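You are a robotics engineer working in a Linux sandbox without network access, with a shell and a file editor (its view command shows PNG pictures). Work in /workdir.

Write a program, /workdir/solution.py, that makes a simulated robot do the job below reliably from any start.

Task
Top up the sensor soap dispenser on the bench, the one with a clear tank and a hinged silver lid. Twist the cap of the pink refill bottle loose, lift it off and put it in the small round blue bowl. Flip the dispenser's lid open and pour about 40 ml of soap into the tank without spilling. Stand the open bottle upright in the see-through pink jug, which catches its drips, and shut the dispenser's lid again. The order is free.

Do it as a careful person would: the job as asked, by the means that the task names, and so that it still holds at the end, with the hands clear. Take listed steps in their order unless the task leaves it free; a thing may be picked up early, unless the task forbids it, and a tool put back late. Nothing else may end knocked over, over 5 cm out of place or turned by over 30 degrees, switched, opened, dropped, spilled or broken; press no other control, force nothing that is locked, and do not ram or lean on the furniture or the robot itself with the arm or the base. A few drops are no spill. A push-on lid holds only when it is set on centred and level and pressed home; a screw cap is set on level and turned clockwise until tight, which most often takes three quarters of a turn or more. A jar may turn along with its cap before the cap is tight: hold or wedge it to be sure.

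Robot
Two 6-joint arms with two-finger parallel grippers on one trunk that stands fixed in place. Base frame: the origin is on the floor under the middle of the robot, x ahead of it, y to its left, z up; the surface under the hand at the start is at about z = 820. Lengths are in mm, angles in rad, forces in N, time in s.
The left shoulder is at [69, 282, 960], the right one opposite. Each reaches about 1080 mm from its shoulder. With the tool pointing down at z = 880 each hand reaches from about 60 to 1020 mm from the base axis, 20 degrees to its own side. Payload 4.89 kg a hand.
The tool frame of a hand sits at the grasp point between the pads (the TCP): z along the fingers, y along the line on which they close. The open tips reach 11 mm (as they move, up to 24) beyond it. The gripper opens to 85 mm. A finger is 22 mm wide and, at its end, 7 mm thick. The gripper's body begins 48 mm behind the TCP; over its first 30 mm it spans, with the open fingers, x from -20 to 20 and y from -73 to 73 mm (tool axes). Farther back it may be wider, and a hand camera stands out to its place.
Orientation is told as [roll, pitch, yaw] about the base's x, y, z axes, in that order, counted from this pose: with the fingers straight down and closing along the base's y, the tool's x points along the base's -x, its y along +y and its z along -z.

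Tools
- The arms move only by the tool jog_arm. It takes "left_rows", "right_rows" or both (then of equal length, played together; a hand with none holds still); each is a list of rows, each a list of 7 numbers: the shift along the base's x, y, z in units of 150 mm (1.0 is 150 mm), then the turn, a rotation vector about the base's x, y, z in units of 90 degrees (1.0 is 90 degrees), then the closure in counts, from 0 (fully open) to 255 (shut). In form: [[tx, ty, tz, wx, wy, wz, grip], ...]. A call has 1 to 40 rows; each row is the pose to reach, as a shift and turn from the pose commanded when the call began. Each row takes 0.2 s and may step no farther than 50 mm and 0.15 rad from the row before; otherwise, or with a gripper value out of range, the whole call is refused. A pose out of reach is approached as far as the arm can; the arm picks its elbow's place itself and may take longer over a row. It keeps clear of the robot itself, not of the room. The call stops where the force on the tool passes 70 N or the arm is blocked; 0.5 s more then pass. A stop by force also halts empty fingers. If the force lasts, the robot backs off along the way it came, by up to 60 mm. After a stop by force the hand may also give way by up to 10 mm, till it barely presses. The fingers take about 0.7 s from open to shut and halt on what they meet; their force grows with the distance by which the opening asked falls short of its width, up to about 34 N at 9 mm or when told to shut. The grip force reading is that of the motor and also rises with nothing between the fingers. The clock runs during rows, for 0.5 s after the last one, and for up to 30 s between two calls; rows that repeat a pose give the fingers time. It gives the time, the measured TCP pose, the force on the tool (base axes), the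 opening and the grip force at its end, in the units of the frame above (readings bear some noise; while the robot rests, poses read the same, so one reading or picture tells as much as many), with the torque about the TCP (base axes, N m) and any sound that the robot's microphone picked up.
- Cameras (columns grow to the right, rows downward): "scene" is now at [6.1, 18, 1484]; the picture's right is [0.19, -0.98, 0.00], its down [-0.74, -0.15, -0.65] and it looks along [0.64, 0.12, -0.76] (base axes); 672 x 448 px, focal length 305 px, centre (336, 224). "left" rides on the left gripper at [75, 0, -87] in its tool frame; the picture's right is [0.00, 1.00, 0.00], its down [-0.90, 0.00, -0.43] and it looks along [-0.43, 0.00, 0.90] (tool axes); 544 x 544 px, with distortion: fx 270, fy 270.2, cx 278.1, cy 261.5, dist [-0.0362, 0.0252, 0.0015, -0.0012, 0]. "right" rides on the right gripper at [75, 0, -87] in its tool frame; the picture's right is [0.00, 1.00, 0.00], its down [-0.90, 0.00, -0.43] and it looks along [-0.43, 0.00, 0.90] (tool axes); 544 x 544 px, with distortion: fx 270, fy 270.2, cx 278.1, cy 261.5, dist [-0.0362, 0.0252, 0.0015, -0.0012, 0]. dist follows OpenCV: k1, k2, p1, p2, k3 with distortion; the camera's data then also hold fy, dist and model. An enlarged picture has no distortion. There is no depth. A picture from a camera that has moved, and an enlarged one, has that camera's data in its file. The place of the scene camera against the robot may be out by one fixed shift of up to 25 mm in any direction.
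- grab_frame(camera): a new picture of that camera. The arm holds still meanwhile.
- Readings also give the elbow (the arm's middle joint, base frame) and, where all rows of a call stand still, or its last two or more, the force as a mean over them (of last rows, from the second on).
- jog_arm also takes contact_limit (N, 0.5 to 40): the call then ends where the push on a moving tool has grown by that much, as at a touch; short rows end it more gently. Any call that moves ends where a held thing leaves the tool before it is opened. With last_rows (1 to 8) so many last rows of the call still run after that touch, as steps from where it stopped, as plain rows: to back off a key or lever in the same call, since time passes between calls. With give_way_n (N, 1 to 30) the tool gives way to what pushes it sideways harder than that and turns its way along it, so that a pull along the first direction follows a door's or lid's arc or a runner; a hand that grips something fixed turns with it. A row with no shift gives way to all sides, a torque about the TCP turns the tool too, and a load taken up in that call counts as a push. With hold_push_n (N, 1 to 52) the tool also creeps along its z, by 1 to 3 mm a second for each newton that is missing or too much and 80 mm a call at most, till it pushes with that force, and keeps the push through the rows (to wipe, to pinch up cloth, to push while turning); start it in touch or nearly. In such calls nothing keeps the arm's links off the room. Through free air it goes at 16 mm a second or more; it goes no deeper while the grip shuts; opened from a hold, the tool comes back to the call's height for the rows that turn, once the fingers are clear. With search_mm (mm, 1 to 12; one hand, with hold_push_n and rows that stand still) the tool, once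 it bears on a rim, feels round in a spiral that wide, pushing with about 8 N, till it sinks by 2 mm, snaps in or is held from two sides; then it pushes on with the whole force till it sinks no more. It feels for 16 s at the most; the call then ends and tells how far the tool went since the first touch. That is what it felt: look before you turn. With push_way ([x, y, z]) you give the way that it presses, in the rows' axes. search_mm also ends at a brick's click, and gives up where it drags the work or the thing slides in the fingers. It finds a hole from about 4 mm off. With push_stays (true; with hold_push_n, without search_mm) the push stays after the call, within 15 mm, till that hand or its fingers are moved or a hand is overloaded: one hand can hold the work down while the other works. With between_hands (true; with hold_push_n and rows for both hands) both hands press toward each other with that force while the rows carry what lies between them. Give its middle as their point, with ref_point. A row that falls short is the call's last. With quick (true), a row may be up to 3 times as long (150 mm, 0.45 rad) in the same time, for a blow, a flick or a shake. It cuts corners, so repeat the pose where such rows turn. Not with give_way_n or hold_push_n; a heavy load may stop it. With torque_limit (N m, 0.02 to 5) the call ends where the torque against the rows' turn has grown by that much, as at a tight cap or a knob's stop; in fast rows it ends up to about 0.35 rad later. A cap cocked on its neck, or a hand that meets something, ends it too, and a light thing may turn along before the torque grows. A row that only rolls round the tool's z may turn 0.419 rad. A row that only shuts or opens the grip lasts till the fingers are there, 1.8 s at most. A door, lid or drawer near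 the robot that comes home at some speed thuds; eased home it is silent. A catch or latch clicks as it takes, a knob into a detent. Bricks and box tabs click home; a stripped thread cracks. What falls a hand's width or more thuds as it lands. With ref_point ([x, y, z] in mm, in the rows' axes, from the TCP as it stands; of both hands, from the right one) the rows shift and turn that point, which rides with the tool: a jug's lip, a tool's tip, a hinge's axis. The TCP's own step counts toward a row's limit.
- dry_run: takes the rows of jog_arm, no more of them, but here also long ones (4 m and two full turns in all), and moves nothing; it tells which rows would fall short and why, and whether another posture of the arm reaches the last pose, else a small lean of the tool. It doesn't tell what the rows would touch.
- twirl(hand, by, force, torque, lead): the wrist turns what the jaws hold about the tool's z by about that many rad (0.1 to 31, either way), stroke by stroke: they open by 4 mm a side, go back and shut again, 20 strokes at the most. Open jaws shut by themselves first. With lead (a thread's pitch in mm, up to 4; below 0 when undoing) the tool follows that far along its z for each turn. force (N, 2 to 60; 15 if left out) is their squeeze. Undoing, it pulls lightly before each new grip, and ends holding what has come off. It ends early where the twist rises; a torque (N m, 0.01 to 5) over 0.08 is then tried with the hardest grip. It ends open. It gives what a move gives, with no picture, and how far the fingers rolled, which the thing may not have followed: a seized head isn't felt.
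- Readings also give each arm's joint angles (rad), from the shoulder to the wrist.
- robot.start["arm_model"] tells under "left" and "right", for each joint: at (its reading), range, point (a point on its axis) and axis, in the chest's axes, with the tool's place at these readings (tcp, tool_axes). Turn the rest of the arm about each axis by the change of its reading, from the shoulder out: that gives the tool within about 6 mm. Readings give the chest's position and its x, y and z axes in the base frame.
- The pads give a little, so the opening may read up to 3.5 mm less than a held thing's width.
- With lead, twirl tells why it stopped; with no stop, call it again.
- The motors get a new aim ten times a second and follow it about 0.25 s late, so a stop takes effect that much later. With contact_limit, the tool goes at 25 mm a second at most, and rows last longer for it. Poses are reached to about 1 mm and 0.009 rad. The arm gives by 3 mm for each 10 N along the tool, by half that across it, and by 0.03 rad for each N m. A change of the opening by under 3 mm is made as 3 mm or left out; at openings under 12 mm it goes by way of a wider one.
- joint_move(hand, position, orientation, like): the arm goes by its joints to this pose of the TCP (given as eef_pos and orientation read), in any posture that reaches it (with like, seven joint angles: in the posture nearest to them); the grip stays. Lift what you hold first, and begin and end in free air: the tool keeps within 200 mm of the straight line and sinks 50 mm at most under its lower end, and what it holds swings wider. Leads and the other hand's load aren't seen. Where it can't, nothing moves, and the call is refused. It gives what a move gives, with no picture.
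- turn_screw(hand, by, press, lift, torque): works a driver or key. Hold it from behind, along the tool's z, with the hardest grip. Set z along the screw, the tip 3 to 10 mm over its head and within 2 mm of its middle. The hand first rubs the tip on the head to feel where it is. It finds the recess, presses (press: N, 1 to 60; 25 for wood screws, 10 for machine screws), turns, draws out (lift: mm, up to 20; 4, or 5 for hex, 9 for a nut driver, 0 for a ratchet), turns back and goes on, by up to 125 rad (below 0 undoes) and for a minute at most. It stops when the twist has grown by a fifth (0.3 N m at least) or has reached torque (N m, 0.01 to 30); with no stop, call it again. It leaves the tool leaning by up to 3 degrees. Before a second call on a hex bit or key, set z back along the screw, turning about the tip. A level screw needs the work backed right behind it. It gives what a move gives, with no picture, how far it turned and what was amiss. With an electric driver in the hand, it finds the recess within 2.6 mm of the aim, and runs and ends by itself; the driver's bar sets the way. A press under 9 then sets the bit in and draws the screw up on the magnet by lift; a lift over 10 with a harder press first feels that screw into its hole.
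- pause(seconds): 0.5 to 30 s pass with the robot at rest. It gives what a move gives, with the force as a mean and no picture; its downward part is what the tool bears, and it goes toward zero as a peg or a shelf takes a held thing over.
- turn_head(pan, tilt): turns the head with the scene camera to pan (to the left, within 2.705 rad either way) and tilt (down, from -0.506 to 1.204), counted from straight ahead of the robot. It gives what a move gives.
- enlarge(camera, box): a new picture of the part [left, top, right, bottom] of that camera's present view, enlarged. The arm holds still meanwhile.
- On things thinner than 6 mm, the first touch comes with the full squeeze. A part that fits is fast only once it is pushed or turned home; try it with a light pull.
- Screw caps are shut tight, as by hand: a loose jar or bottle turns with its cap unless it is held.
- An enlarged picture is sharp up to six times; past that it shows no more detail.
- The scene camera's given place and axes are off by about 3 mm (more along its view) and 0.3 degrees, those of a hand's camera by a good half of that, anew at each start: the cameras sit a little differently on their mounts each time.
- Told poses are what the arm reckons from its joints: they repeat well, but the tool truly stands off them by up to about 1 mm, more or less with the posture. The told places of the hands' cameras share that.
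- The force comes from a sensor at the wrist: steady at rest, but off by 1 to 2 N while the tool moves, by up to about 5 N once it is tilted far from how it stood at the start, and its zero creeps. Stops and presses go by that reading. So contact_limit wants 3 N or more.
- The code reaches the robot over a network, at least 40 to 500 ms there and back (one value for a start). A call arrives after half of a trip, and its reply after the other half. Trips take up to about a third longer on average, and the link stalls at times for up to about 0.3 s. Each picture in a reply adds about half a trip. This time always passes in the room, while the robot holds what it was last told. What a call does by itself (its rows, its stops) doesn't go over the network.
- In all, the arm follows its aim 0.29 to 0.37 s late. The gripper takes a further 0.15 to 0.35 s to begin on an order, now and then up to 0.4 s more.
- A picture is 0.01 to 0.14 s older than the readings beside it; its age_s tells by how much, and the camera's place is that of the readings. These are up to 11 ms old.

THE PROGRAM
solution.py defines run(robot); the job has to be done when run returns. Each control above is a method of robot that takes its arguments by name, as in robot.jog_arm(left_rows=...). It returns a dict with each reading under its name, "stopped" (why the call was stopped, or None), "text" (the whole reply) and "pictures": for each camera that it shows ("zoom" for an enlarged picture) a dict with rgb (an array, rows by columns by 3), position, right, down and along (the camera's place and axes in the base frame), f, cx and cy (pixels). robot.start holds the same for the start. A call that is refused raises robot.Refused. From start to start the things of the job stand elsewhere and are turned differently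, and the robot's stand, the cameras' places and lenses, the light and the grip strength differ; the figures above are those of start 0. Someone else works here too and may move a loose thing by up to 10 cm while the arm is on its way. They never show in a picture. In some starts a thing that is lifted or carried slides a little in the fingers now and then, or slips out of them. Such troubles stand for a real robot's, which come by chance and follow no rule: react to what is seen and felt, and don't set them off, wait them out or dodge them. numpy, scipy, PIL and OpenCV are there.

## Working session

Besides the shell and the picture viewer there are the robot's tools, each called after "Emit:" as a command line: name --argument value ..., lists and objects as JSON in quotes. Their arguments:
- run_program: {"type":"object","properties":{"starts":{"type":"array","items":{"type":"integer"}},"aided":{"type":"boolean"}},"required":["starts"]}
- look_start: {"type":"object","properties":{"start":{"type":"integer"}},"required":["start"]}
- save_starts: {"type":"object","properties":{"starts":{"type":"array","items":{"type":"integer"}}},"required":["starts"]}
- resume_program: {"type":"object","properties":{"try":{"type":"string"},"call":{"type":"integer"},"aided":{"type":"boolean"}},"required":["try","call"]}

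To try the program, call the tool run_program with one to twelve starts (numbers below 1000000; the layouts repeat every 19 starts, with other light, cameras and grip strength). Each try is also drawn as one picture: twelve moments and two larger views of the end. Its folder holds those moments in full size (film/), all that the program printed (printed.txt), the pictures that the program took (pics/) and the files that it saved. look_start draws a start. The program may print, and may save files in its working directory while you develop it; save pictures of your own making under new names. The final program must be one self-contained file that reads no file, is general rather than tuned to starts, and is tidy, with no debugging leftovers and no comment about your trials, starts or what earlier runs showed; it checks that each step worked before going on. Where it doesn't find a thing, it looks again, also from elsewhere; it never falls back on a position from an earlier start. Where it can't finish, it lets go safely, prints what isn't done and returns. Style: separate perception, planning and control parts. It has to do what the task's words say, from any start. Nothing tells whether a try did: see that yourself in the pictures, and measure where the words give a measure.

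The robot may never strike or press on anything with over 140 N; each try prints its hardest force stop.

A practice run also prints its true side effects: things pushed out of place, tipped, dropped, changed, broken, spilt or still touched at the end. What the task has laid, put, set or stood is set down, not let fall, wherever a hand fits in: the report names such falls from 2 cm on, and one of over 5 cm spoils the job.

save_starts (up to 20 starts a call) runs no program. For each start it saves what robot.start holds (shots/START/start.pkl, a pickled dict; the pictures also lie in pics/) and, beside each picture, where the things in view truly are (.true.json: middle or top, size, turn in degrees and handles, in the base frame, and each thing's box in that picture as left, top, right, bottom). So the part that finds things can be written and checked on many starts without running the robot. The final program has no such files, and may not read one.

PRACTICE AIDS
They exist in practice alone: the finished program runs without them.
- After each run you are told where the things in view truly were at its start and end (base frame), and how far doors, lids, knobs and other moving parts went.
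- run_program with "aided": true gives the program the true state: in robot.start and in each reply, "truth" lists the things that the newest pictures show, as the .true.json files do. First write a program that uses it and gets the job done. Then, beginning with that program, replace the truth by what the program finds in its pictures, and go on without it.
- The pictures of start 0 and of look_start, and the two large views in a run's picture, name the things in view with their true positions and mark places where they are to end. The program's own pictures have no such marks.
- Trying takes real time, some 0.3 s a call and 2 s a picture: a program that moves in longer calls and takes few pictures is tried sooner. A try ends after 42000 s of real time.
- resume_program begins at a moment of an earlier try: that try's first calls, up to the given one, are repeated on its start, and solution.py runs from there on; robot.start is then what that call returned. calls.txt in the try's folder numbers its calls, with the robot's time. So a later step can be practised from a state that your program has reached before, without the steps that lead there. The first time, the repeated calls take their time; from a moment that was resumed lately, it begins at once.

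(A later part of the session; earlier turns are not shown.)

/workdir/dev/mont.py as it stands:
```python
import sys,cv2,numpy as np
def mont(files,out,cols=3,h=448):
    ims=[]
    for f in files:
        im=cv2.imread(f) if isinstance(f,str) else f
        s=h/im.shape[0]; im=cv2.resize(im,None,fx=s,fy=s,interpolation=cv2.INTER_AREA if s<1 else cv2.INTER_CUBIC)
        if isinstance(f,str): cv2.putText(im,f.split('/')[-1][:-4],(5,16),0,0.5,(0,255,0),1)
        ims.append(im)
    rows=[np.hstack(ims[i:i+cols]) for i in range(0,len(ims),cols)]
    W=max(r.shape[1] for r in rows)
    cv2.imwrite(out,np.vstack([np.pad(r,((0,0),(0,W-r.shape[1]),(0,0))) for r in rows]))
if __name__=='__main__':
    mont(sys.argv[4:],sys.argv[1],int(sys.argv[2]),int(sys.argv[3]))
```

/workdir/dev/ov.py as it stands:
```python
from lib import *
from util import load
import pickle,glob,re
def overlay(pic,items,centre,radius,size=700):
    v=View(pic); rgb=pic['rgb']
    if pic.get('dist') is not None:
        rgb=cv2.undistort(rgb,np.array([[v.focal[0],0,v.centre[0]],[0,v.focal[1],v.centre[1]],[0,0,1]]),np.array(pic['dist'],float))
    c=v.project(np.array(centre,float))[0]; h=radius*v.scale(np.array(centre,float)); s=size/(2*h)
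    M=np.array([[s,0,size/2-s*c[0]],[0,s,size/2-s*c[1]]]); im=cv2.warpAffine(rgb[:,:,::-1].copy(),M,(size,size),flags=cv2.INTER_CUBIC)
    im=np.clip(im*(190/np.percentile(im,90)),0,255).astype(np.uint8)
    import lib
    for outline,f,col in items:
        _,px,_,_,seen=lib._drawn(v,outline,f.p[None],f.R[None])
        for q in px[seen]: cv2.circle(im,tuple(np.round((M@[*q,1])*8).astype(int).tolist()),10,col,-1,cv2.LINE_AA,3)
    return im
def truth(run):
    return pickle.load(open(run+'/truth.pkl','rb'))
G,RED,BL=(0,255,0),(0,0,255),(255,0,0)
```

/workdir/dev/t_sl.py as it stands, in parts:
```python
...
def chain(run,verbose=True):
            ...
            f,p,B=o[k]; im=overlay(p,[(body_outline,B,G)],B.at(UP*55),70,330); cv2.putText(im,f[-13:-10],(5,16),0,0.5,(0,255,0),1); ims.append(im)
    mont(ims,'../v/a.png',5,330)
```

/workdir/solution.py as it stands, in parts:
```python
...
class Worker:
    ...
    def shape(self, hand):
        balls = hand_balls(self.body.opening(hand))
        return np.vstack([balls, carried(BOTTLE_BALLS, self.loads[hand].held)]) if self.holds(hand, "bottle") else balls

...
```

```bash
cd /workdir; cmp solution.py dev/final_v3.py && cmp solution.py runs/029_start204/solution.py && echo "solution.py is the tried file"; cd dev; python3 t_ml.py 029 | cut -c1-170; python3 - <<'E'
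import cv2,glob,numpy as np
from mont import mont
ims=[]
for run in sorted(glob.glob('../runs/029_start*')):
    im=cv2.imread(sorted(glob.glob(run+'/film/*.png'))[-1]); h,w=im.shape[:2]
    im=im[int(h*.33):int(h*.66),int(w*.2):int(w*.82)].copy(); im=cv2.resize(im,None,fx=1.5,fy=1.5,interpolation=cv2.INTER_CUBIC)
    cv2.putText(im,run[-3:],(5,16),0,0.55,(0,255,0),2); ims.append(im)
mont(ims,'../v/end.png',3,ims[0].shape[0])
E
```

```text
solution.py is the tried file
start112 level 55.4->64.3 sure 0.78 doses 2.7 4.4 6.2 9.3 12.8 15.9 18.1 19.9 22.1 25.2 26.9 27.4 28.7 31.4 33.6 35.8 38.4 39.3
start113 level 56.6->65.3 sure 0.91 doses 0.9 5.3 8.8 11.9 14.1 15.9 19.0 22.5 24.7 25.6 27.8 29.6 31.8 33.1 36.2 38.4
start114 level 54.3->63.3 sure 0.88 doses 1.3 6.2 8.8 12.8 15.9 18.1 20.8 22.5 25.6 28.3 28.7 30.9 33.6 35.8 38.4 39.8
start115 level 54.6->63.6 sure 0.90 doses 2.2 4.4 5.7 7.5 12.4 14.6 16.8 19.4 20.8 23.9 26.5 26.9 26.9 29.6 32.7 35.3 38.0 38.0 39.8
start116 level 56.5->65.2 sure 0.88 doses 1.8 4.9 8.4 12.4 13.7 18.6 21.6 24.3 26.5 26.9 28.3 30.5 32.3 34.9 35.8 38.0 38.4
start117 level 54.7->63.6 sure 0.88 doses 1.3 5.7 8.0 11.5 14.1 16.8 18.6 21.6 24.7 26.5 33.1 36.2 39.3
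start118 level 54.9->63.8 sure 0.78 doses 0.9 4.0 6.6 8.8 11.0 12.8 15.9 17.7 19.9 22.1 23.0 25.6 26.1 27.8 30.5 33.1 35.3 36.2 38.9 39.3
start200 level 54.7->63.9 sure 0.88 doses 12.8 21.2 28.3 31.8 34.5 35.8 39.8 40.6
start201 level 57.4->66.8 sure 0.81 doses 4.0 6.2 7.5 10.2 13.3 15.5 17.7 19.0 21.6 23.9 24.7 28.3 28.7 32.3 33.6 36.7 38.0 41.5
start202 level 54.1->63.0 sure 0.81 doses 0.9 4.0 6.6 7.5 11.5 13.7 16.3 18.6 20.3 23.0 26.1 26.9 28.7 30.9 33.1 34.9 37.6 39.3
start203 level 56.7->65.9 sure 0.64 doses 4.9 7.1 9.7 11.9 15.9 18.6 21.6 23.9 25.6 26.9 29.2 31.4 33.1 34.9 38.0 40.6
start204 level 54.4->63.2 sure 0.80 doses 2.7 4.0 6.6 8.4 11.9 14.6 17.2 19.0 22.1 24.7 26.9 27.4 29.6 30.5 33.1 34.9 38.0 38.9
```

View /workdir/v/end.png

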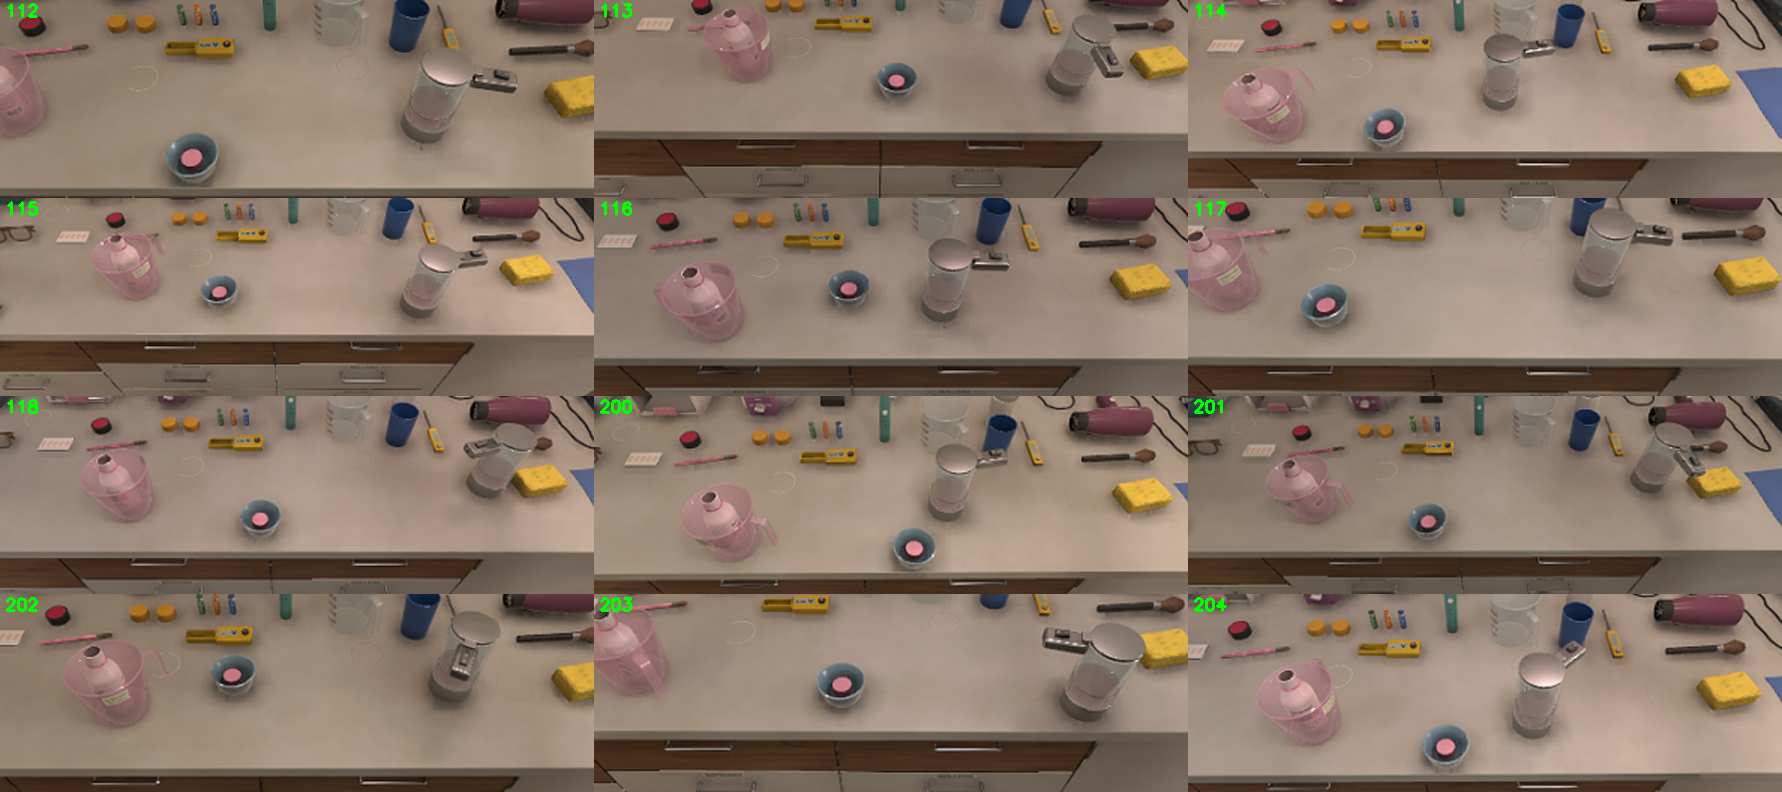

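View /workdir/v/ml.png

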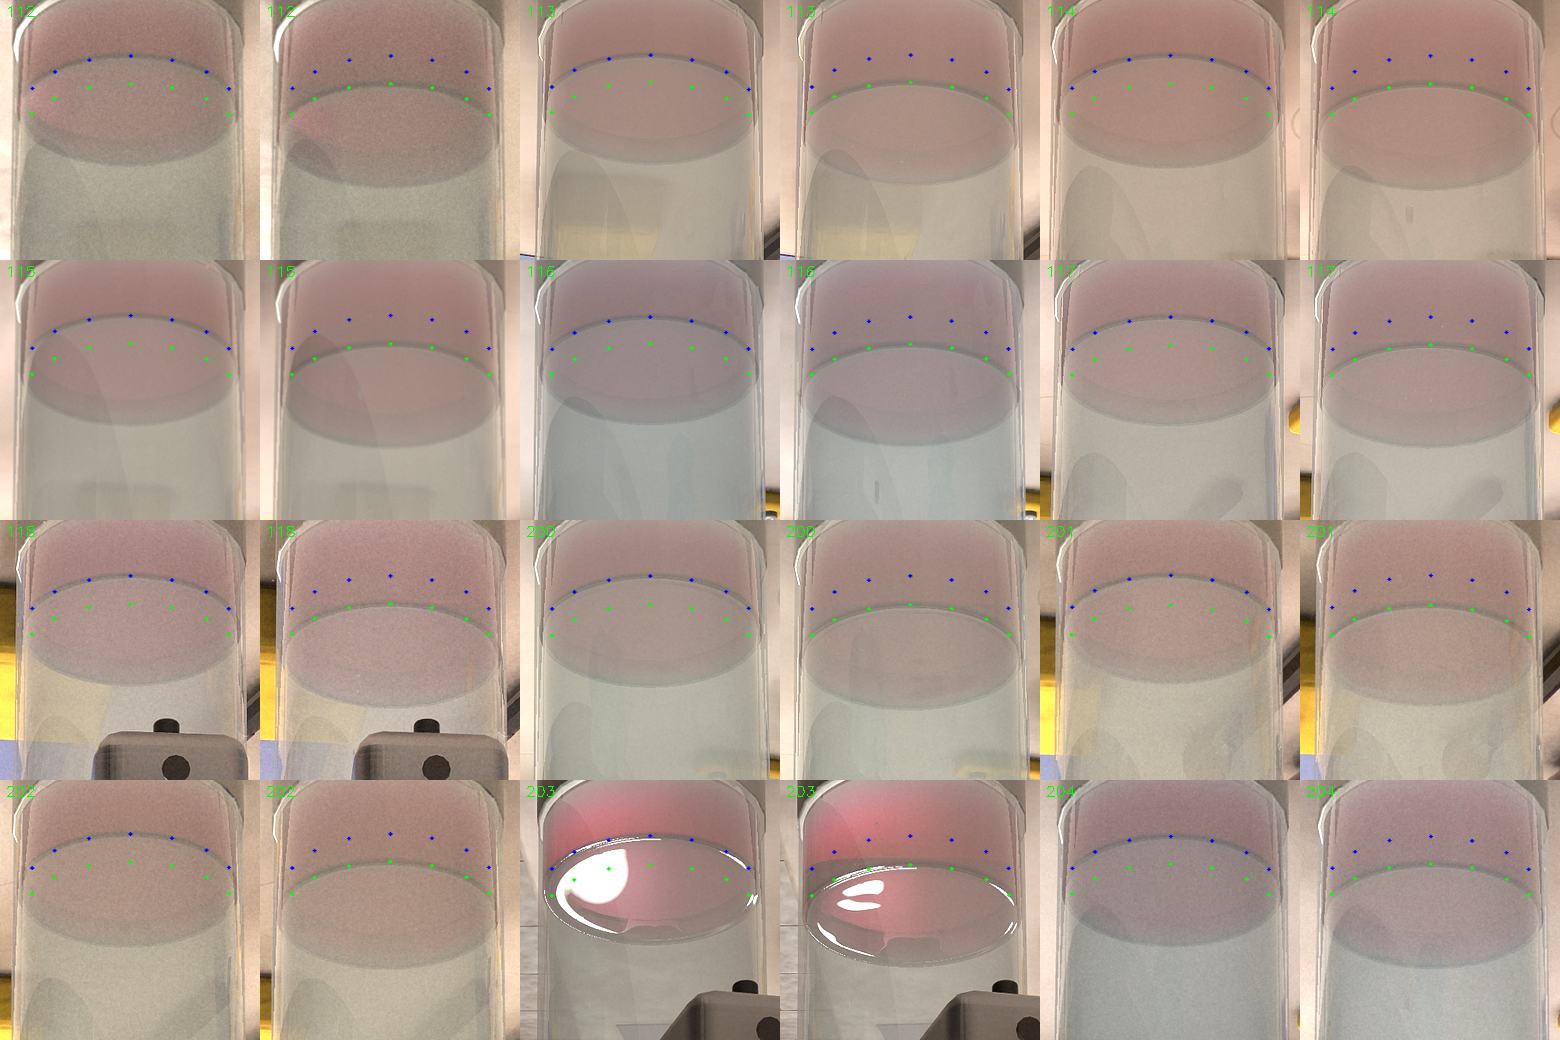

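```bash
cd /workdir/dev; python3 - <<'E'
from t_sl import *
import io,contextlib
for run in sorted(glob.glob('../runs/029_start*')):
    b=io.StringIO()
    with contextlib.redirect_stdout(b): chain(run)
    L=b.getvalue().strip().split('\n')
    print(run[-3:],[re.sub(r' prev.*SLID','',l.split(' | ')[0]) for l in L if 'SLID' in l])
ims=[]
for s,(x,y) in ((112,(422,148)),(116,(944-594,326-198))):
    run=f'../runs/029_start{s}'
    a=cv2.imread(sorted(glob.glob(run+'/pics/*scene.png'))[1]); z=cv2.imread(sorted(glob.glob(run+'/film/*.png'))[-1]); h,w=z.shape[:2]
    u,v=(int(w*.2)+x/1.5)/w,(int(h*.33)+y/1.5)/h
    for im,t in ((a,'before'),(z,'after')):
        H,W=im.shape[:2]; r=int(W*.05); c=im[int(v*H)-r:int(v*H)+r,int(u*W)-r:int(u*W)+r]
        c=cv2.resize(c,(300,300),interpolation=cv2.INTER_CUBIC); cv2.putText(c,f'{s} {t}',(5,16),0,0.5,(0,255,0),1); ims.append(c)
mont(ims,'../v/a.png',4,300)
E
```

```text
112 []
113 ['179 tilt 3 mouth [-5.6  0.  -0.8] rot -3.5']
114 []
115 ['161 tilt 83 mouth [6.1 0.  0.8] rot 2.3', '195 tilt 9 mouth [-7.  -0.  -6.7] rot -3.5']
116 ['180 tilt 4 mouth [-5.8 -0.  -3.8] rot -3.7']
117 ['102 tilt 55 mouth [ 2.1 -0.  -1.2] rot -0.4', '172 tilt 10 mouth [-17.   -0.  -14.5] rot -10.4']
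118 []
200 ['089 tilt 31 mouth [-5.5 -0.  -2.4] rot -3.8', '118 tilt 66 mouth [-5.9 -0.  -6.1] rot -6.1', '162 tilt 4 mouth [-12.3  -0.  -10.2] rot -9.2']
201 []
202 []
203 []
204 []
```

View /workdir/v/a.png

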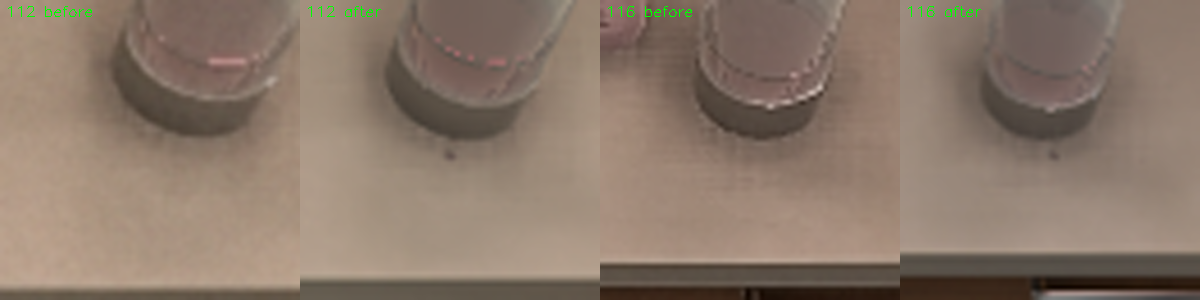

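Emit:
run_program --starts '[385,386,387,388,389,395,396]'

```text
start 385: the program ran to its end; ended at 376 s after 191 calls; force stops 0; side effects: none; picture: runs/030_start385/film.png
truly, at the start (base frame, mm): soap refill bottle middle [462.0, 30.0, 894.0], turned -22.0 degrees; soap bowl middle [537.0, 184.0, 840.0], turned 64.0 degrees; sensor soap dispenser lid middle [458.0, -114.0, 975.0], turned to -0.0 degrees (shut 0.0, open 100.0); sensor soap dispenser middle [431.0, -130.0, 895.0], turned -60.0 degrees; pink mug top [484.0, 338.0, 824.0], turned 89.0 degrees; sensor soap dispenser switch middle [390.0, -153.0, 973.0], turned to -0.0 degrees (shut 0.0, open 24.0); soap refill bottle cap middle [462.0, 30.0, 961.0], turned -22.0 degrees; water mug middle [484.0, 356.0, 877.0], turned 89.0 degrees; tumbler middle [670.0, -230.0, 868.0], turned -90.0 degrees; electric toothbrush button middle [705.0, 50.0, 920.0], slid to -0.0 (shut 0.0, open 2.0); measuring jug middle [684.0, -99.0, 883.0], turned -150.0 degrees
truly, at the end (base frame, mm): soap refill bottle middle [483.0, 338.0, 898.0], turned 105.0 degrees; soap bowl middle [537.0, 184.0, 840.0], turned 64.0 degrees; sensor soap dispenser lid middle [460.0, -112.0, 975.0], turned to -0.0 degrees (shut 0.0, open 100.0); sensor soap dispenser middle [434.0, -128.0, 895.0], turned -59.0 degrees; pink mug top [484.0, 338.0, 824.0], turned 89.0 degrees; sensor soap dispenser switch middle [393.0, -153.0, 973.0], turned to -0.0 degrees (shut 0.0, open 24.0); water mug middle [484.0, 356.0, 877.0], turned 89.0 degrees
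truly, parts that move: sensor soap dispenser lid turns from 0 (shut) to 100 (open) degrees: -0 at the start, -0 to 97.4 on the way, -0 at the end; sensor soap dispenser switch turns from 0 (shut) to 24 (open) degrees: -0 at the start, -0 to -0 on the way, -0 at the end; electric toothbrush button slides from 0 (shut) to 2 (open) mm: -0 at the start, -0 to -0 on the way, -0 at the end; bath thermometer button slides from 0 (shut) to 2 (open) mm: -0 at the start, -0 to -0 on the way, -0 at the end; battery tester test button slides from 0 (shut) to 2 (open) mm: -0 at the start, -0 to -0 on the way, -0 at the end; make-up drawer slides from 0 (shut) to 495 (open) mm: 0 at the start, 0 to 0 on the way, 0 at the end; battery tester minus spring slides from 0 (shut) to 3 (open) mm: -0 at the start, -0 to -0 on the way, -0 at the end
Done: about 39 ml of soap poured.

start 386: the program ran to its end; ended at 375 s after 180 calls; force stops 0; side effects: none; picture: runs/030_start386/film.png
truly, at the start (base frame, mm): soap refill bottle middle [435.0, -121.0, 894.0], turned -151.0 degrees; soap bowl middle [441.0, 194.0, 840.0], turned -21.0 degrees; sensor soap dispenser lid middle [470.0, -339.0, 975.0], turned to -0.0 degrees (shut 0.0, open 100.0); sensor soap dispenser middle [441.0, -329.0, 895.0], turned -109.0 degrees; pink mug top [503.0, 417.0, 824.0], turned -129.0 degrees; soap refill bottle cap middle [435.0, -121.0, 961.0], turned -151.0 degrees; sensor soap dispenser switch middle [396.0, -314.0, 973.0], turned to -0.0 degrees (shut 0.0, open 24.0)
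truly, at the end (base frame, mm): soap refill bottle middle [503.0, 419.0, 898.0], turned -9.0 degrees; soap bowl middle [441.0, 194.0, 840.0], turned -21.0 degrees; sensor soap dispenser lid middle [471.0, -340.0, 975.0], turned to -0.0 degrees (shut 0.0, open 100.0); sensor soap dispenser middle [441.0, -330.0, 895.0], turned -109.0 degrees; sensor soap dispenser switch middle [396.0, -315.0, 973.0], turned to -0.0 degrees (shut 0.0, open 24.0); water mug middle [491.0, 403.0, 877.0], turned -129.0 degrees; soap refill bottle cap middle [440.0, 195.0, 839.0], turned 56.0 degrees
truly, parts that move: sensor soap dispenser lid turns from 0 (shut) to 100 (open) degrees: -0 at the start, -0 to 95.9 on the way, -0 at the end; sensor soap dispenser switch turns from 0 (shut) to 24 (open) degrees: -0 at the start, -0 to -0 on the way, -0 at the end; bath thermometer button slides from 0 (shut) to 2 (open) mm: -0 at the start, -0 to -0 on the way, -0 at the end; make-up drawer slides from 0 (shut) to 495 (open) mm: 0 at the start, 0 to 0 on the way, 0 at the end; electric toothbrush button slides from 0 (shut) to 2 (open) mm: -0 at the start, -0 to -0 on the way, -0 at the end; battery tester test button slides from 0 (shut) to 2 (open) mm: -0 at the start, -0 to -0 on the way, -0 at the end; battery tester minus spring slides from 0 (shut) to 3 (open) mm: -0 at the start, -0 to -0 on the way, -0 at the end; dental drawer slides from 0 (shut) to 495 (open) mm: 0 at the start, 0 to 0 on the way, 0 at the end
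Done: about 39 ml of soap poured.

start 387: the program ran to its end; ended at 332 s after 186 calls; force stops 0; side effects: none; picture: runs/030_start387/film.png
truly, at the start (base frame, mm): soap refill bottle middle [512.0, -187.0, 894.0], turned 138.0 degrees; soap bowl middle [378.0, -91.0, 840.0], turned 64.0 degrees; sensor soap dispenser lid middle [405.0, -356.0, 975.0], turned to -0.0 degrees (shut 0.0, open 100.0); sensor soap dispenser middle [397.0, -326.0, 895.0], turned -165.0 degrees; pink mug top [424.0, 447.0, 824.0], turned 149.0 degrees; sensor soap dispenser switch middle [385.0, -280.0, 973.0], turned to -0.0 degrees (shut 0.0, open 24.0); soap refill bottle cap middle [512.0, -187.0, 961.0], turned 138.0 degrees; sponge middle [510.0, -580.0, 838.0]
truly, at the end (base frame, mm): soap refill bottle middle [421.0, 446.0, 898.0], turned -62.0 degrees; soap bowl middle [378.0, -91.0, 840.0], turned 64.0 degrees; sensor soap dispenser lid middle [404.0, -357.0, 975.0], turned to -0.0 degrees (shut 0.0, open 100.0); sensor soap dispenser middle [397.0, -327.0, 895.0], turned -166.0 degrees; pink mug top [424.0, 447.0, 824.0], turned 149.0 degrees; sensor soap dispenser switch middle [386.0, -280.0, 973.0], turned to -0.0 degrees (shut 0.0, open 24.0); water mug middle [408.0, 456.0, 877.0], turned 149.0 degrees
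truly, parts that move: sensor soap dispenser lid turns from 0 (shut) to 100 (open) degrees: -0 at the start, -0 to 97.9 on the way, -0 at the end; sensor soap dispenser switch turns from 0 (shut) to 24 (open) degrees: -0 at the start, -0 to -0 on the way, -0 at the end; bath thermometer button slides from 0 (shut) to 2 (open) mm: -0 at the start, -0 to -0 on the way, -0 at the end; make-up drawer slides from 0 (shut) to 495 (open) mm: 0 at the start, 0 to 0 on the way, 0 at the end; electric toothbrush button slides from 0 (shut) to 2 (open) mm: -0 at the start, -0 to -0 on the way, -0 at the end; battery tester test button slides from 0 (shut) to 2 (open) mm: -0 at the start, -0 to -0 on the way, -0 at the end; battery tester minus spring slides from 0 (shut) to 3 (open) mm: -0 at the start, -0 to -0 on the way, -0 at the end; dental drawer slides from 0 (shut) to 495 (open) mm: 0 at the start, 0 to 0 on the way, 0 at the end
Done: about 41 ml of soap poured.

start 388: the program ran to its end; ended at 334 s after 186 calls; force stops 0; side effects: none; picture: runs/030_start388/film.png
truly, at the start (base frame, mm): soap refill bottle middle [667.0, 121.0, 894.0], turned 116.0 degrees; soap bowl middle [504.0, 27.0, 840.0], turned 95.0 degrees; sensor soap dispenser lid middle [523.0, -354.0, 975.0], turned to -0.0 degrees (shut 0.0, open 100.0); sensor soap dispenser middle [539.0, -328.0, 895.0], turned 148.0 degrees; pink mug top [502.0, 466.0, 824.0], turned 61.0 degrees; sensor soap dispenser switch middle [564.0, -288.0, 973.0], turned to -0.0 degrees (shut 0.0, open 24.0); soap refill bottle cap middle [667.0, 121.0, 961.0], turned 116.0 degrees
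truly, at the end (base frame, mm): soap refill bottle middle [503.0, 467.0, 898.0], turned -129.0 degrees; soap bowl middle [504.0, 27.0, 840.0], turned 95.0 degrees; sensor soap dispenser lid middle [522.0, -355.0, 975.0], turned to -0.0 degrees (shut 0.0, open 100.0); sensor soap dispenser middle [538.0, -328.0, 895.0], turned 149.0 degrees; sensor soap dispenser switch middle [562.0, -287.0, 973.0], turned to -0.0 degrees (shut 0.0, open 24.0); water mug middle [511.0, 482.0, 877.0], turned 61.0 degrees
truly, parts that move: sensor soap dispenser lid turns from 0 (shut) to 100 (open) degrees: -0 at the start, -0 to 96.5 on the way, -0 at the end; sensor soap dispenser switch turns from 0 (shut) to 24 (open) degrees: -0 at the start, -0 to -0 on the way, -0 at the end; bath thermometer button slides from 0 (shut) to 2 (open) mm: -0 at the start, -0 to -0 on the way, -0 at the end; make-up drawer slides from 0 (shut) to 495 (open) mm: 0 at the start, 0 to 0 on the way, 0 at the end; electric toothbrush button slides from 0 (shut) to 2 (open) mm: -0 at the start, -0 to -0 on the way, -0 at the end; battery tester test button slides from 0 (shut) to 2 (open) mm: -0 at the start, -0 to -0 on the way, -0 at the end; battery tester minus spring slides from 0 (shut) to 3 (open) mm: -0 at the start, -0 to -0 on the way, -0 at the end; dental drawer slides from 0 (shut) to 495 (open) mm: 0 at the start, 0 to 0 on the way, 0 at the end
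Done: about 39 ml of soap poured.

start 389: the program ran to its end; ended at 377 s after 189 calls; force stops 0; side effects: none; picture: runs/030_start389/film.png
truly, at the start (base frame, mm): soap refill bottle middle [573.0, 26.0, 894.0], turned 114.0 degrees; soap bowl middle [473.0, 197.0, 840.0], turned 110.0 degrees; sensor soap dispenser lid middle [603.0, -132.0, 975.0], turned to -0.0 degrees (shut 0.0, open 100.0); sensor soap dispenser middle [573.0, -138.0, 895.0], turned -79.0 degrees; pink mug top [583.0, 381.0, 824.0], turned -26.0 degrees; sensor soap dispenser switch middle [526.0, -147.0, 973.0], turned to -0.0 degrees (shut 0.0, open 24.0); soap refill bottle cap middle [573.0, 26.0, 961.0], turned 114.0 degrees; water mug middle [599.0, 373.0, 877.0], turned -26.0 degrees
truly, at the end (base frame, mm): soap refill bottle middle [583.0, 383.0, 898.0], turned -114.0 degrees; soap bowl middle [473.0, 197.0, 840.0], turned 110.0 degrees; sensor soap dispenser lid middle [604.0, -132.0, 975.0], turned to -0.0 degrees (shut 0.0, open 100.0); sensor soap dispenser middle [573.0, -138.0, 895.0], turned -79.0 degrees; pink mug top [583.0, 381.0, 824.0], turned -26.0 degrees; sensor soap dispenser switch middle [527.0, -147.0, 973.0], turned to -0.0 degrees (shut 0.0, open 24.0); water mug middle [599.0, 373.0, 877.0], turned -26.0 degrees; soap refill bottle cap middle [472.0, 197.0, 839.0], turned -51.0 degrees
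truly, parts that move: sensor soap dispenser lid turns from 0 (shut) to 100 (open) degrees: -0 at the start, -0 to 96.7 on the way, -0 at the end; sensor soap dispenser switch turns from 0 (shut) to 24 (open) degrees: -0 at the start, -0 to -0 on the way, -0 at the end; bath thermometer button slides from 0 (shut) to 2 (open) mm: -0 at the start, -0 to -0 on the way, -0 at the end; battery tester test button slides from 0 (shut) to 2 (open) mm: -0 at the start, -0 to -0 on the way, -0 at the end; electric toothbrush button slides from 0 (shut) to 2 (open) mm: -0 at the start, -0 to -0 on the way, -0 at the end; make-up drawer slides from 0 (shut) to 495 (open) mm: 0 at the start, 0 to 0 on the way, 0 at the end; battery tester minus spring slides from 0 (shut) to 3 (open) mm: -0 at the start, -0 to -0 on the way, -0 at the end; dental drawer slides from 0 (shut) to 495 (open) mm: 0 at the start, 0 to 0 on the way, 0 at the end
Done: about 41 ml of soap poured.

start 395: the program ran to its end; ended at 345 s after 186 calls; force stops 0; side effects: none; picture: runs/030_start395/film.png
truly, at the start (base frame, mm): soap refill bottle middle [582.0, -49.0, 894.0], turned -130.0 degrees; soap bowl middle [497.0, 120.0, 840.0], turned 133.0 degrees; sensor soap dispenser lid middle [454.0, -242.0, 975.0], turned to -0.0 degrees (shut 0.0, open 100.0); sensor soap dispenser middle [484.0, -251.0, 895.0], turned 74.0 degrees; pink mug top [528.0, 288.0, 824.0], turned 42.0 degrees; sensor soap dispenser switch middle [529.0, -265.0, 973.0], turned to -0.0 degrees (shut 0.0, open 24.0); soap refill bottle cap middle [582.0, -49.0, 961.0], turned -130.0 degrees; tumbler middle [720.0, -280.0, 868.0], turned -90.0 degrees; bath thermometer button middle [681.0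, -380.0, 834.0], slid to -0.0 (shut 0.0, open 2.0); water mug middle [541.0, 300.0, 877.0], turned 42.0 degrees
truly, at the end (base frame, mm): soap refill bottle middle [526.0, 287.0, 898.0], turned -1.0 degrees; soap bowl middle [497.0, 120.0, 840.0], turned 133.0 degrees; sensor soap dispenser lid middle [453.0, -242.0, 975.0], turned to -0.0 degrees (shut 0.0, open 100.0); sensor soap dispenser middle [483.0, -250.0, 895.0], turned 75.0 degrees; pink mug top [528.0, 288.0, 824.0], turned 42.0 degrees; sensor soap dispenser switch middle [529.0, -263.0, 973.0], turned to -0.0 degrees (shut 0.0, open 24.0); water mug middle [541.0, 300.0, 877.0], turned 42.0 degrees
truly, parts that move: sensor soap dispenser lid turns from 0 (shut) to 100 (open) degrees: -0 at the start, -0 to 95.8 on the way, -0 at the end; sensor soap dispenser switch turns from 0 (shut) to 24 (open) degrees: -0 at the start, -0 to -0 on the way, -0 at the end; bath thermometer button slides from 0 (shut) to 2 (open) mm: -0 at the start, -0 to -0 on the way, -0 at the end; electric toothbrush button slides from 0 (shut) to 2 (open) mm: -0 at the start, -0 to -0 on the way, -0 at the end; make-up drawer slides from 0 (shut) to 495 (open) mm: 0 at the start, 0 to 0 on the way, 0 at the end; battery tester test button slides from 0 (shut) to 2 (open) mm: -0 at the start, -0 to -0 on the way, -0 at the end; battery tester minus spring slides from 0 (shut) to 3 (open) mm: -0 at the start, -0 to -0 on the way, -0 at the end
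Done: about 39 ml of soap poured.

start 396: the program ran to its end; ended at 417 s after 182 calls; force stops 0; side effects: none; picture: runs/030_start396/film.png
truly, at the start (base frame, mm): soap refill bottle middle [621.0, -11.0, 894.0], turned 103.0 degrees; soap bowl middle [569.0, 92.0, 840.0], turned 4.0 degrees; sensor soap dispenser lid middle [524.0, -431.0, 975.0], turned to -0.0 degrees (shut 0.0, open 100.0); sensor soap dispenser middle [554.0, -424.0, 895.0], turned 103.0 degrees; sensor soap dispenser switch middle [600.0, -413.0, 973.0], turned to -0.0 degrees (shut 0.0, open 24.0); soap refill bottle cap middle [621.0, -11.0, 961.0], turned 103.0 degrees
truly, at the end (base frame, mm): soap refill bottle middle [579.0, 225.0, 898.0], turned -177.0 degrees; soap bowl middle [569.0, 93.0, 840.0], turned 3.0 degrees; sensor soap dispenser lid middle [521.0, -430.0, 975.0], turned to -0.0 degrees (shut 0.0, open 100.0); sensor soap dispenser middle [552.0, -422.0, 895.0], turned 105.0 degrees; pink mug top [578.0, 223.0, 824.0], turned 170.0 degrees; sensor soap dispenser switch middle [597.0, -410.0, 973.0], turned to -0.0 degrees (shut 0.0, open 24.0); water mug middle [560.0, 226.0, 877.0], turned 170.0 degrees
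truly, parts that move: sensor soap dispenser lid turns from 0 (shut) to 100 (open) degrees: -0 at the start, -0 to 97.3 on the way, -0 at the end; sensor soap dispenser switch turns from 0 (shut) to 24 (open) degrees: -0 at the start, -0 to -0 on the way, -0 at the end; bath thermometer button slides from 0 (shut) to 2 (open) mm: -0 at the start, -0 to -0 on the way, -0 at the end; make-up drawer slides from 0 (shut) to 495 (open) mm: 0 at the start, 0 to 0 on the way, 0 at the end; battery tester test button slides from 0 (shut) to 2 (open) mm: -0 at the start, -0 to -0 on the way, -0 at the end; battery tester minus spring slides from 0 (shut) to 3 (open) mm: -0 at the start, -0 to -0 on the way, -0 at the end; electric toothbrush button slides from 0 (shut) to 2 (open) mm: -0 at the start, -0 to -0 on the way, -0 at the end; dental drawer slides from 0 (shut) to 495 (open) mm: 0 at the start, 0 to 0 on the way, 0 at the end
Done: about 39 ml of soap poured.
```

```bash
cd /workdir; cmp solution.py dev/final_v3.py && echo same; wc -l solution.py; ls runs | tail -25; cd dev; cat t_ml.py | head -60; cat t_sl.py | head -40
```

```text
same
1542 solution.py
024_start102
024_start105
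025_start105
026_start105
027_start105
028_start105
029_start112
029_start113
029_start114
029_start115
029_start116
029_start117
029_start118
029_start200
029_start201
029_start202
029_start203
029_start204
030_start385
030_start386
030_start387
030_start388
030_start389
030_start395
030_start396
from ov import *
from mont import mont
def measure(run):
    fs=sorted(glob.glob(run+'/pics/*.png')); zs=[f for f in fs if 'zoom' in f]
    wide=[f for f in fs if 'left' in f and f<zs[0]][-1]; v=View(load(wide))
    z=View(load(zs[0]),None,v.tint)
    al=z.camera.R[:,2]; d=z.camera.R@np.array([(z.colour.shape[1]/2-z.centre[0])/z.focal[0],(z.colour.shape[0]/2-z.centre[1])/z.focal[1],1]); c=z.eye+d*(BENCH+80-z.eye[2])/d[2]
    s,D=pinpoint(v,MODELS['open dispenser'],Frame.upright(*c[:2]),30)
    vs=[View(load(f),None,v.tint) for f in zs]; g=Gauge(vs[0],D); r=np.array([g.read(x) for x in vs])
    h0=TANK_FOOT_H+8+g.first*.1+3.5; h1=h0+r[-1,0]*1000/math.pi/TANK_BORE_R**2
    print(run[-8:],f'level {h0:.1f}->{h1:.1f} sure {r[:,1].min():.2f} doses',' '.join(f'{x:.1f}' for x in r[:,0] if abs(x)>0.5))
    ims=[]
    for f in (zs[0],zs[-1]):
        line=lambda h:(lambda eyes: ring(eyes,h,TANK_BORE_R,7,deg(70)))
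        im=overlay(load(f),[(line(h0),D,BL),(line(h1),D,G)],D.at(UP*(h0+5)),46,260); cv2.putText(im,run[-3:],(5,16),0,0.5,(0,255,0),1); ims.append(im)
    return ims
if __name__=='__main__':
    mont([im for run in sorted(glob.glob(f'../runs/{sys.argv[1]}_start*')) for im in measure(run)],'../v/ml.png',6,260)
from ov import *
from mont import mont
def tool_from(pic):
    cam=Frame(np.array(pic['position'],float),np.array([pic[k] for k in ('right','down','along')]).T)
    return cam*CAMERA.inverse()
def chain(run,verbose=True):
    fs=sorted(glob.glob(run+'/pics/*right.png'))[5:-2]
    err=mount_error(View(load(sorted(glob.glob(run+'/pics/*right.png'))[1])))
    held=BODY_GRIP.inverse(); lab=None; first=None; out=[]
    for f in fs:
        p=load(f); v=View(p,err); T=tool_from(p); B=T*held
        if lab is None: first=lab=Label(v,B); out.append((f,p,B)); continue
        u=lab._match(v,B,0.9)[0]; u0=first._match(v,B,0.9)[0]
        s=lab.slid_to(v,B)
        if s is not None: held=T.inverse()*s; B=s
        s0=first.slid_to(v,B); rel=(T*BODY_GRIP.inverse()).inverse()*B
        t=f'{f[-13:-10]} tilt {math.degrees(B.tilt):.0f} prev {u:.2f} first {u0:.2f} {"SLID" if s is not None else ""} mouth {(rel.at(UP*148)-UP*148).round(1)} rot {math.degrees(turn_vector(rel.R)[1]):.1f}'
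        if s0 is not None:
            r0=(T*BODY_GRIP.inverse()).inverse()*s0; t+=f' | vs first: mouth {(r0.at(UP*148)-UP*148).round(1)} rot {math.degrees(turn_vector(r0.R)[1]):.1f} sc {first._match(v,s0,0.9)[0]:.2f}'
        if verbose: print(t)
        lab=Label(v,B); out.append((f,p,B))
    return out
if __name__=='__main__':
    ims=[]
    for s in sys.argv[1:]:
        print('==',s); o=chain(f'../runs/023_start{s}')
        for k in (0,2,len(o)//2,-5,-4):
            f,p,B=o[k]; im=overlay(p,[(body_outline,B,G)],B.at(UP*55),70,330); cv2.putText(im,f[-13:-10],(5,16),0,0.5,(0,255,0),1); ims.append(im)
    mont(ims,'../v/a.png',5,330)
```

```bash
cd /workdir/dev; python3 t_ml.py 030; for r in ../runs/030_start*; do echo == $r; cat $r/printed.txt | tail -5; ls $r/film | tail -3; done; python3 - <<'E'
from t_sl import *
import io,contextlib
for r in sorted(glob.glob('../runs/030_start*')):
    b=io.StringIO()
    with contextlib.redirect_stdout(b): chain(r)
    print(r[-8:],[l[:90] for l in b.getvalue().splitlines() if 'SLID' in l])
import cv2
ims=[]
for r in sorted(glob.glob('../runs/030_start*')):
    f=sorted(glob.glob(r+'/film/*.png'))
    im=cv2.imread(f[-1]); print(f[-1],im.shape); 
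    s=640/im.shape[1]; im=cv2.resize(im,None,fx=s,fy=s,interpolation=cv2.INTER_AREA); cv2.putText(im,r[-3:],(5,20),0,0.7,(0,255,0),2); ims.append(im)
while len(ims)%3: ims.append(np.zeros_like(ims[0]))
cv2.imwrite('../v/end030.png',np.vstack([np.hstack(ims[i:i+3]) for i in range(0,len(ims),3)]))
E
```

```text
start385 level 56.1->64.9 sure 0.89 doses 0.9 4.4 6.6 8.4 11.9 15.5 17.7 18.6 22.1 24.7 26.9 27.4 29.6 30.5 32.7 34.0 36.7 38.9
start386 level 56.8->65.7 sure 0.86 doses 1.3 5.3 8.4 11.9 14.1 16.8 18.6 20.3 23.0 24.7 33.6 33.6 35.8 38.0 39.3
start387 level 55.3->64.4 sure 0.74 doses -0.9 5.3 8.0 11.0 13.3 15.9 17.7 20.3 21.6 26.5 27.8 30.0 31.8 34.0 34.9 38.0 40.2
start388 level 54.5->63.3 sure 0.81 doses 2.2 5.3 7.1 10.2 12.8 14.6 17.2 20.8 23.9 25.6 27.4 29.6 31.4 33.6 36.7 38.9
start389 level 54.5->64.1 sure 0.90 doses 0.9 4.0 6.6 8.4 11.9 15.0 17.2 19.0 22.1 25.2 26.9 29.2 30.5 32.7 35.3 38.4 39.8 42.4
start395 level 56.9->65.6 sure 0.86 doses 4.0 5.3 9.3 12.4 15.5 18.1 19.9 23.0 25.2 26.5 28.3 30.9 33.1 34.9 37.1 38.4
start396 level 56.7->65.5 sure 0.78 doses 2.2 5.3 7.1 11.0 14.1 16.3 19.0 20.8 23.9 26.1 27.4 29.2 32.3 34.5 36.2 38.9
== ../runs/030_start385
Done: about 39 ml of soap poured.
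09_246s.png
10_315s.png
11_376s.png
== ../runs/030_start386
Done: about 39 ml of soap poured.
09_264s.png
10_322s.png
11_375s.png
== ../runs/030_start387
Done: about 41 ml of soap poured.
09_237s.png
10_284s.png
11_332s.png
== ../runs/030_start388
Done: about 39 ml of soap poured.
09_253s.png
10_298s.png
11_334s.png
== ../runs/030_start389
Done: about 41 ml of soap poured.
09_268s.png
10_322s.png
11_377s.png
== ../runs/030_start395
Done: about 39 ml of soap poured.
09_251s.png
10_296s.png
11_345s.png
== ../runs/030_start396
Done: about 39 ml of soap poured.
09_275s.png
10_352s.png
11_417s.png
start385 []
start386 ['157 tilt 81 prev 0.32 first 0.29 SLID mouth [8.7 0.  0.4] rot 3.3', '179 tilt 5 prev 0.31 first 0.28 SLID mouth [-2.4  0.  -6.7] rot -2.5']
start387 ['087 tilt 31 prev 0.58 first 0.55 SLID mouth [-5.5  0.  -2.1] rot -3.8', '182 tilt 4 prev 0.12 first 0.02 SLID mouth [-12.5   0.   -7.9] rot -7.3']
start388 []
start389 []
start395 []
start396 []
../runs/030_start385/film/11_376s.png (400, 640, 3)
../runs/030_start386/film/11_375s.png (400, 640, 3)
../runs/030_start387/film/11_332s.png (400, 640, 3)
../runs/030_start388/film/11_334s.png (400, 640, 3)
../runs/030_start389/film/11_377s.png (400, 640, 3)
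../runs/030_start395/film/11_345s.png (400, 640, 3)
../runs/030_start396/film/11_417s.png (400, 640, 3)
```

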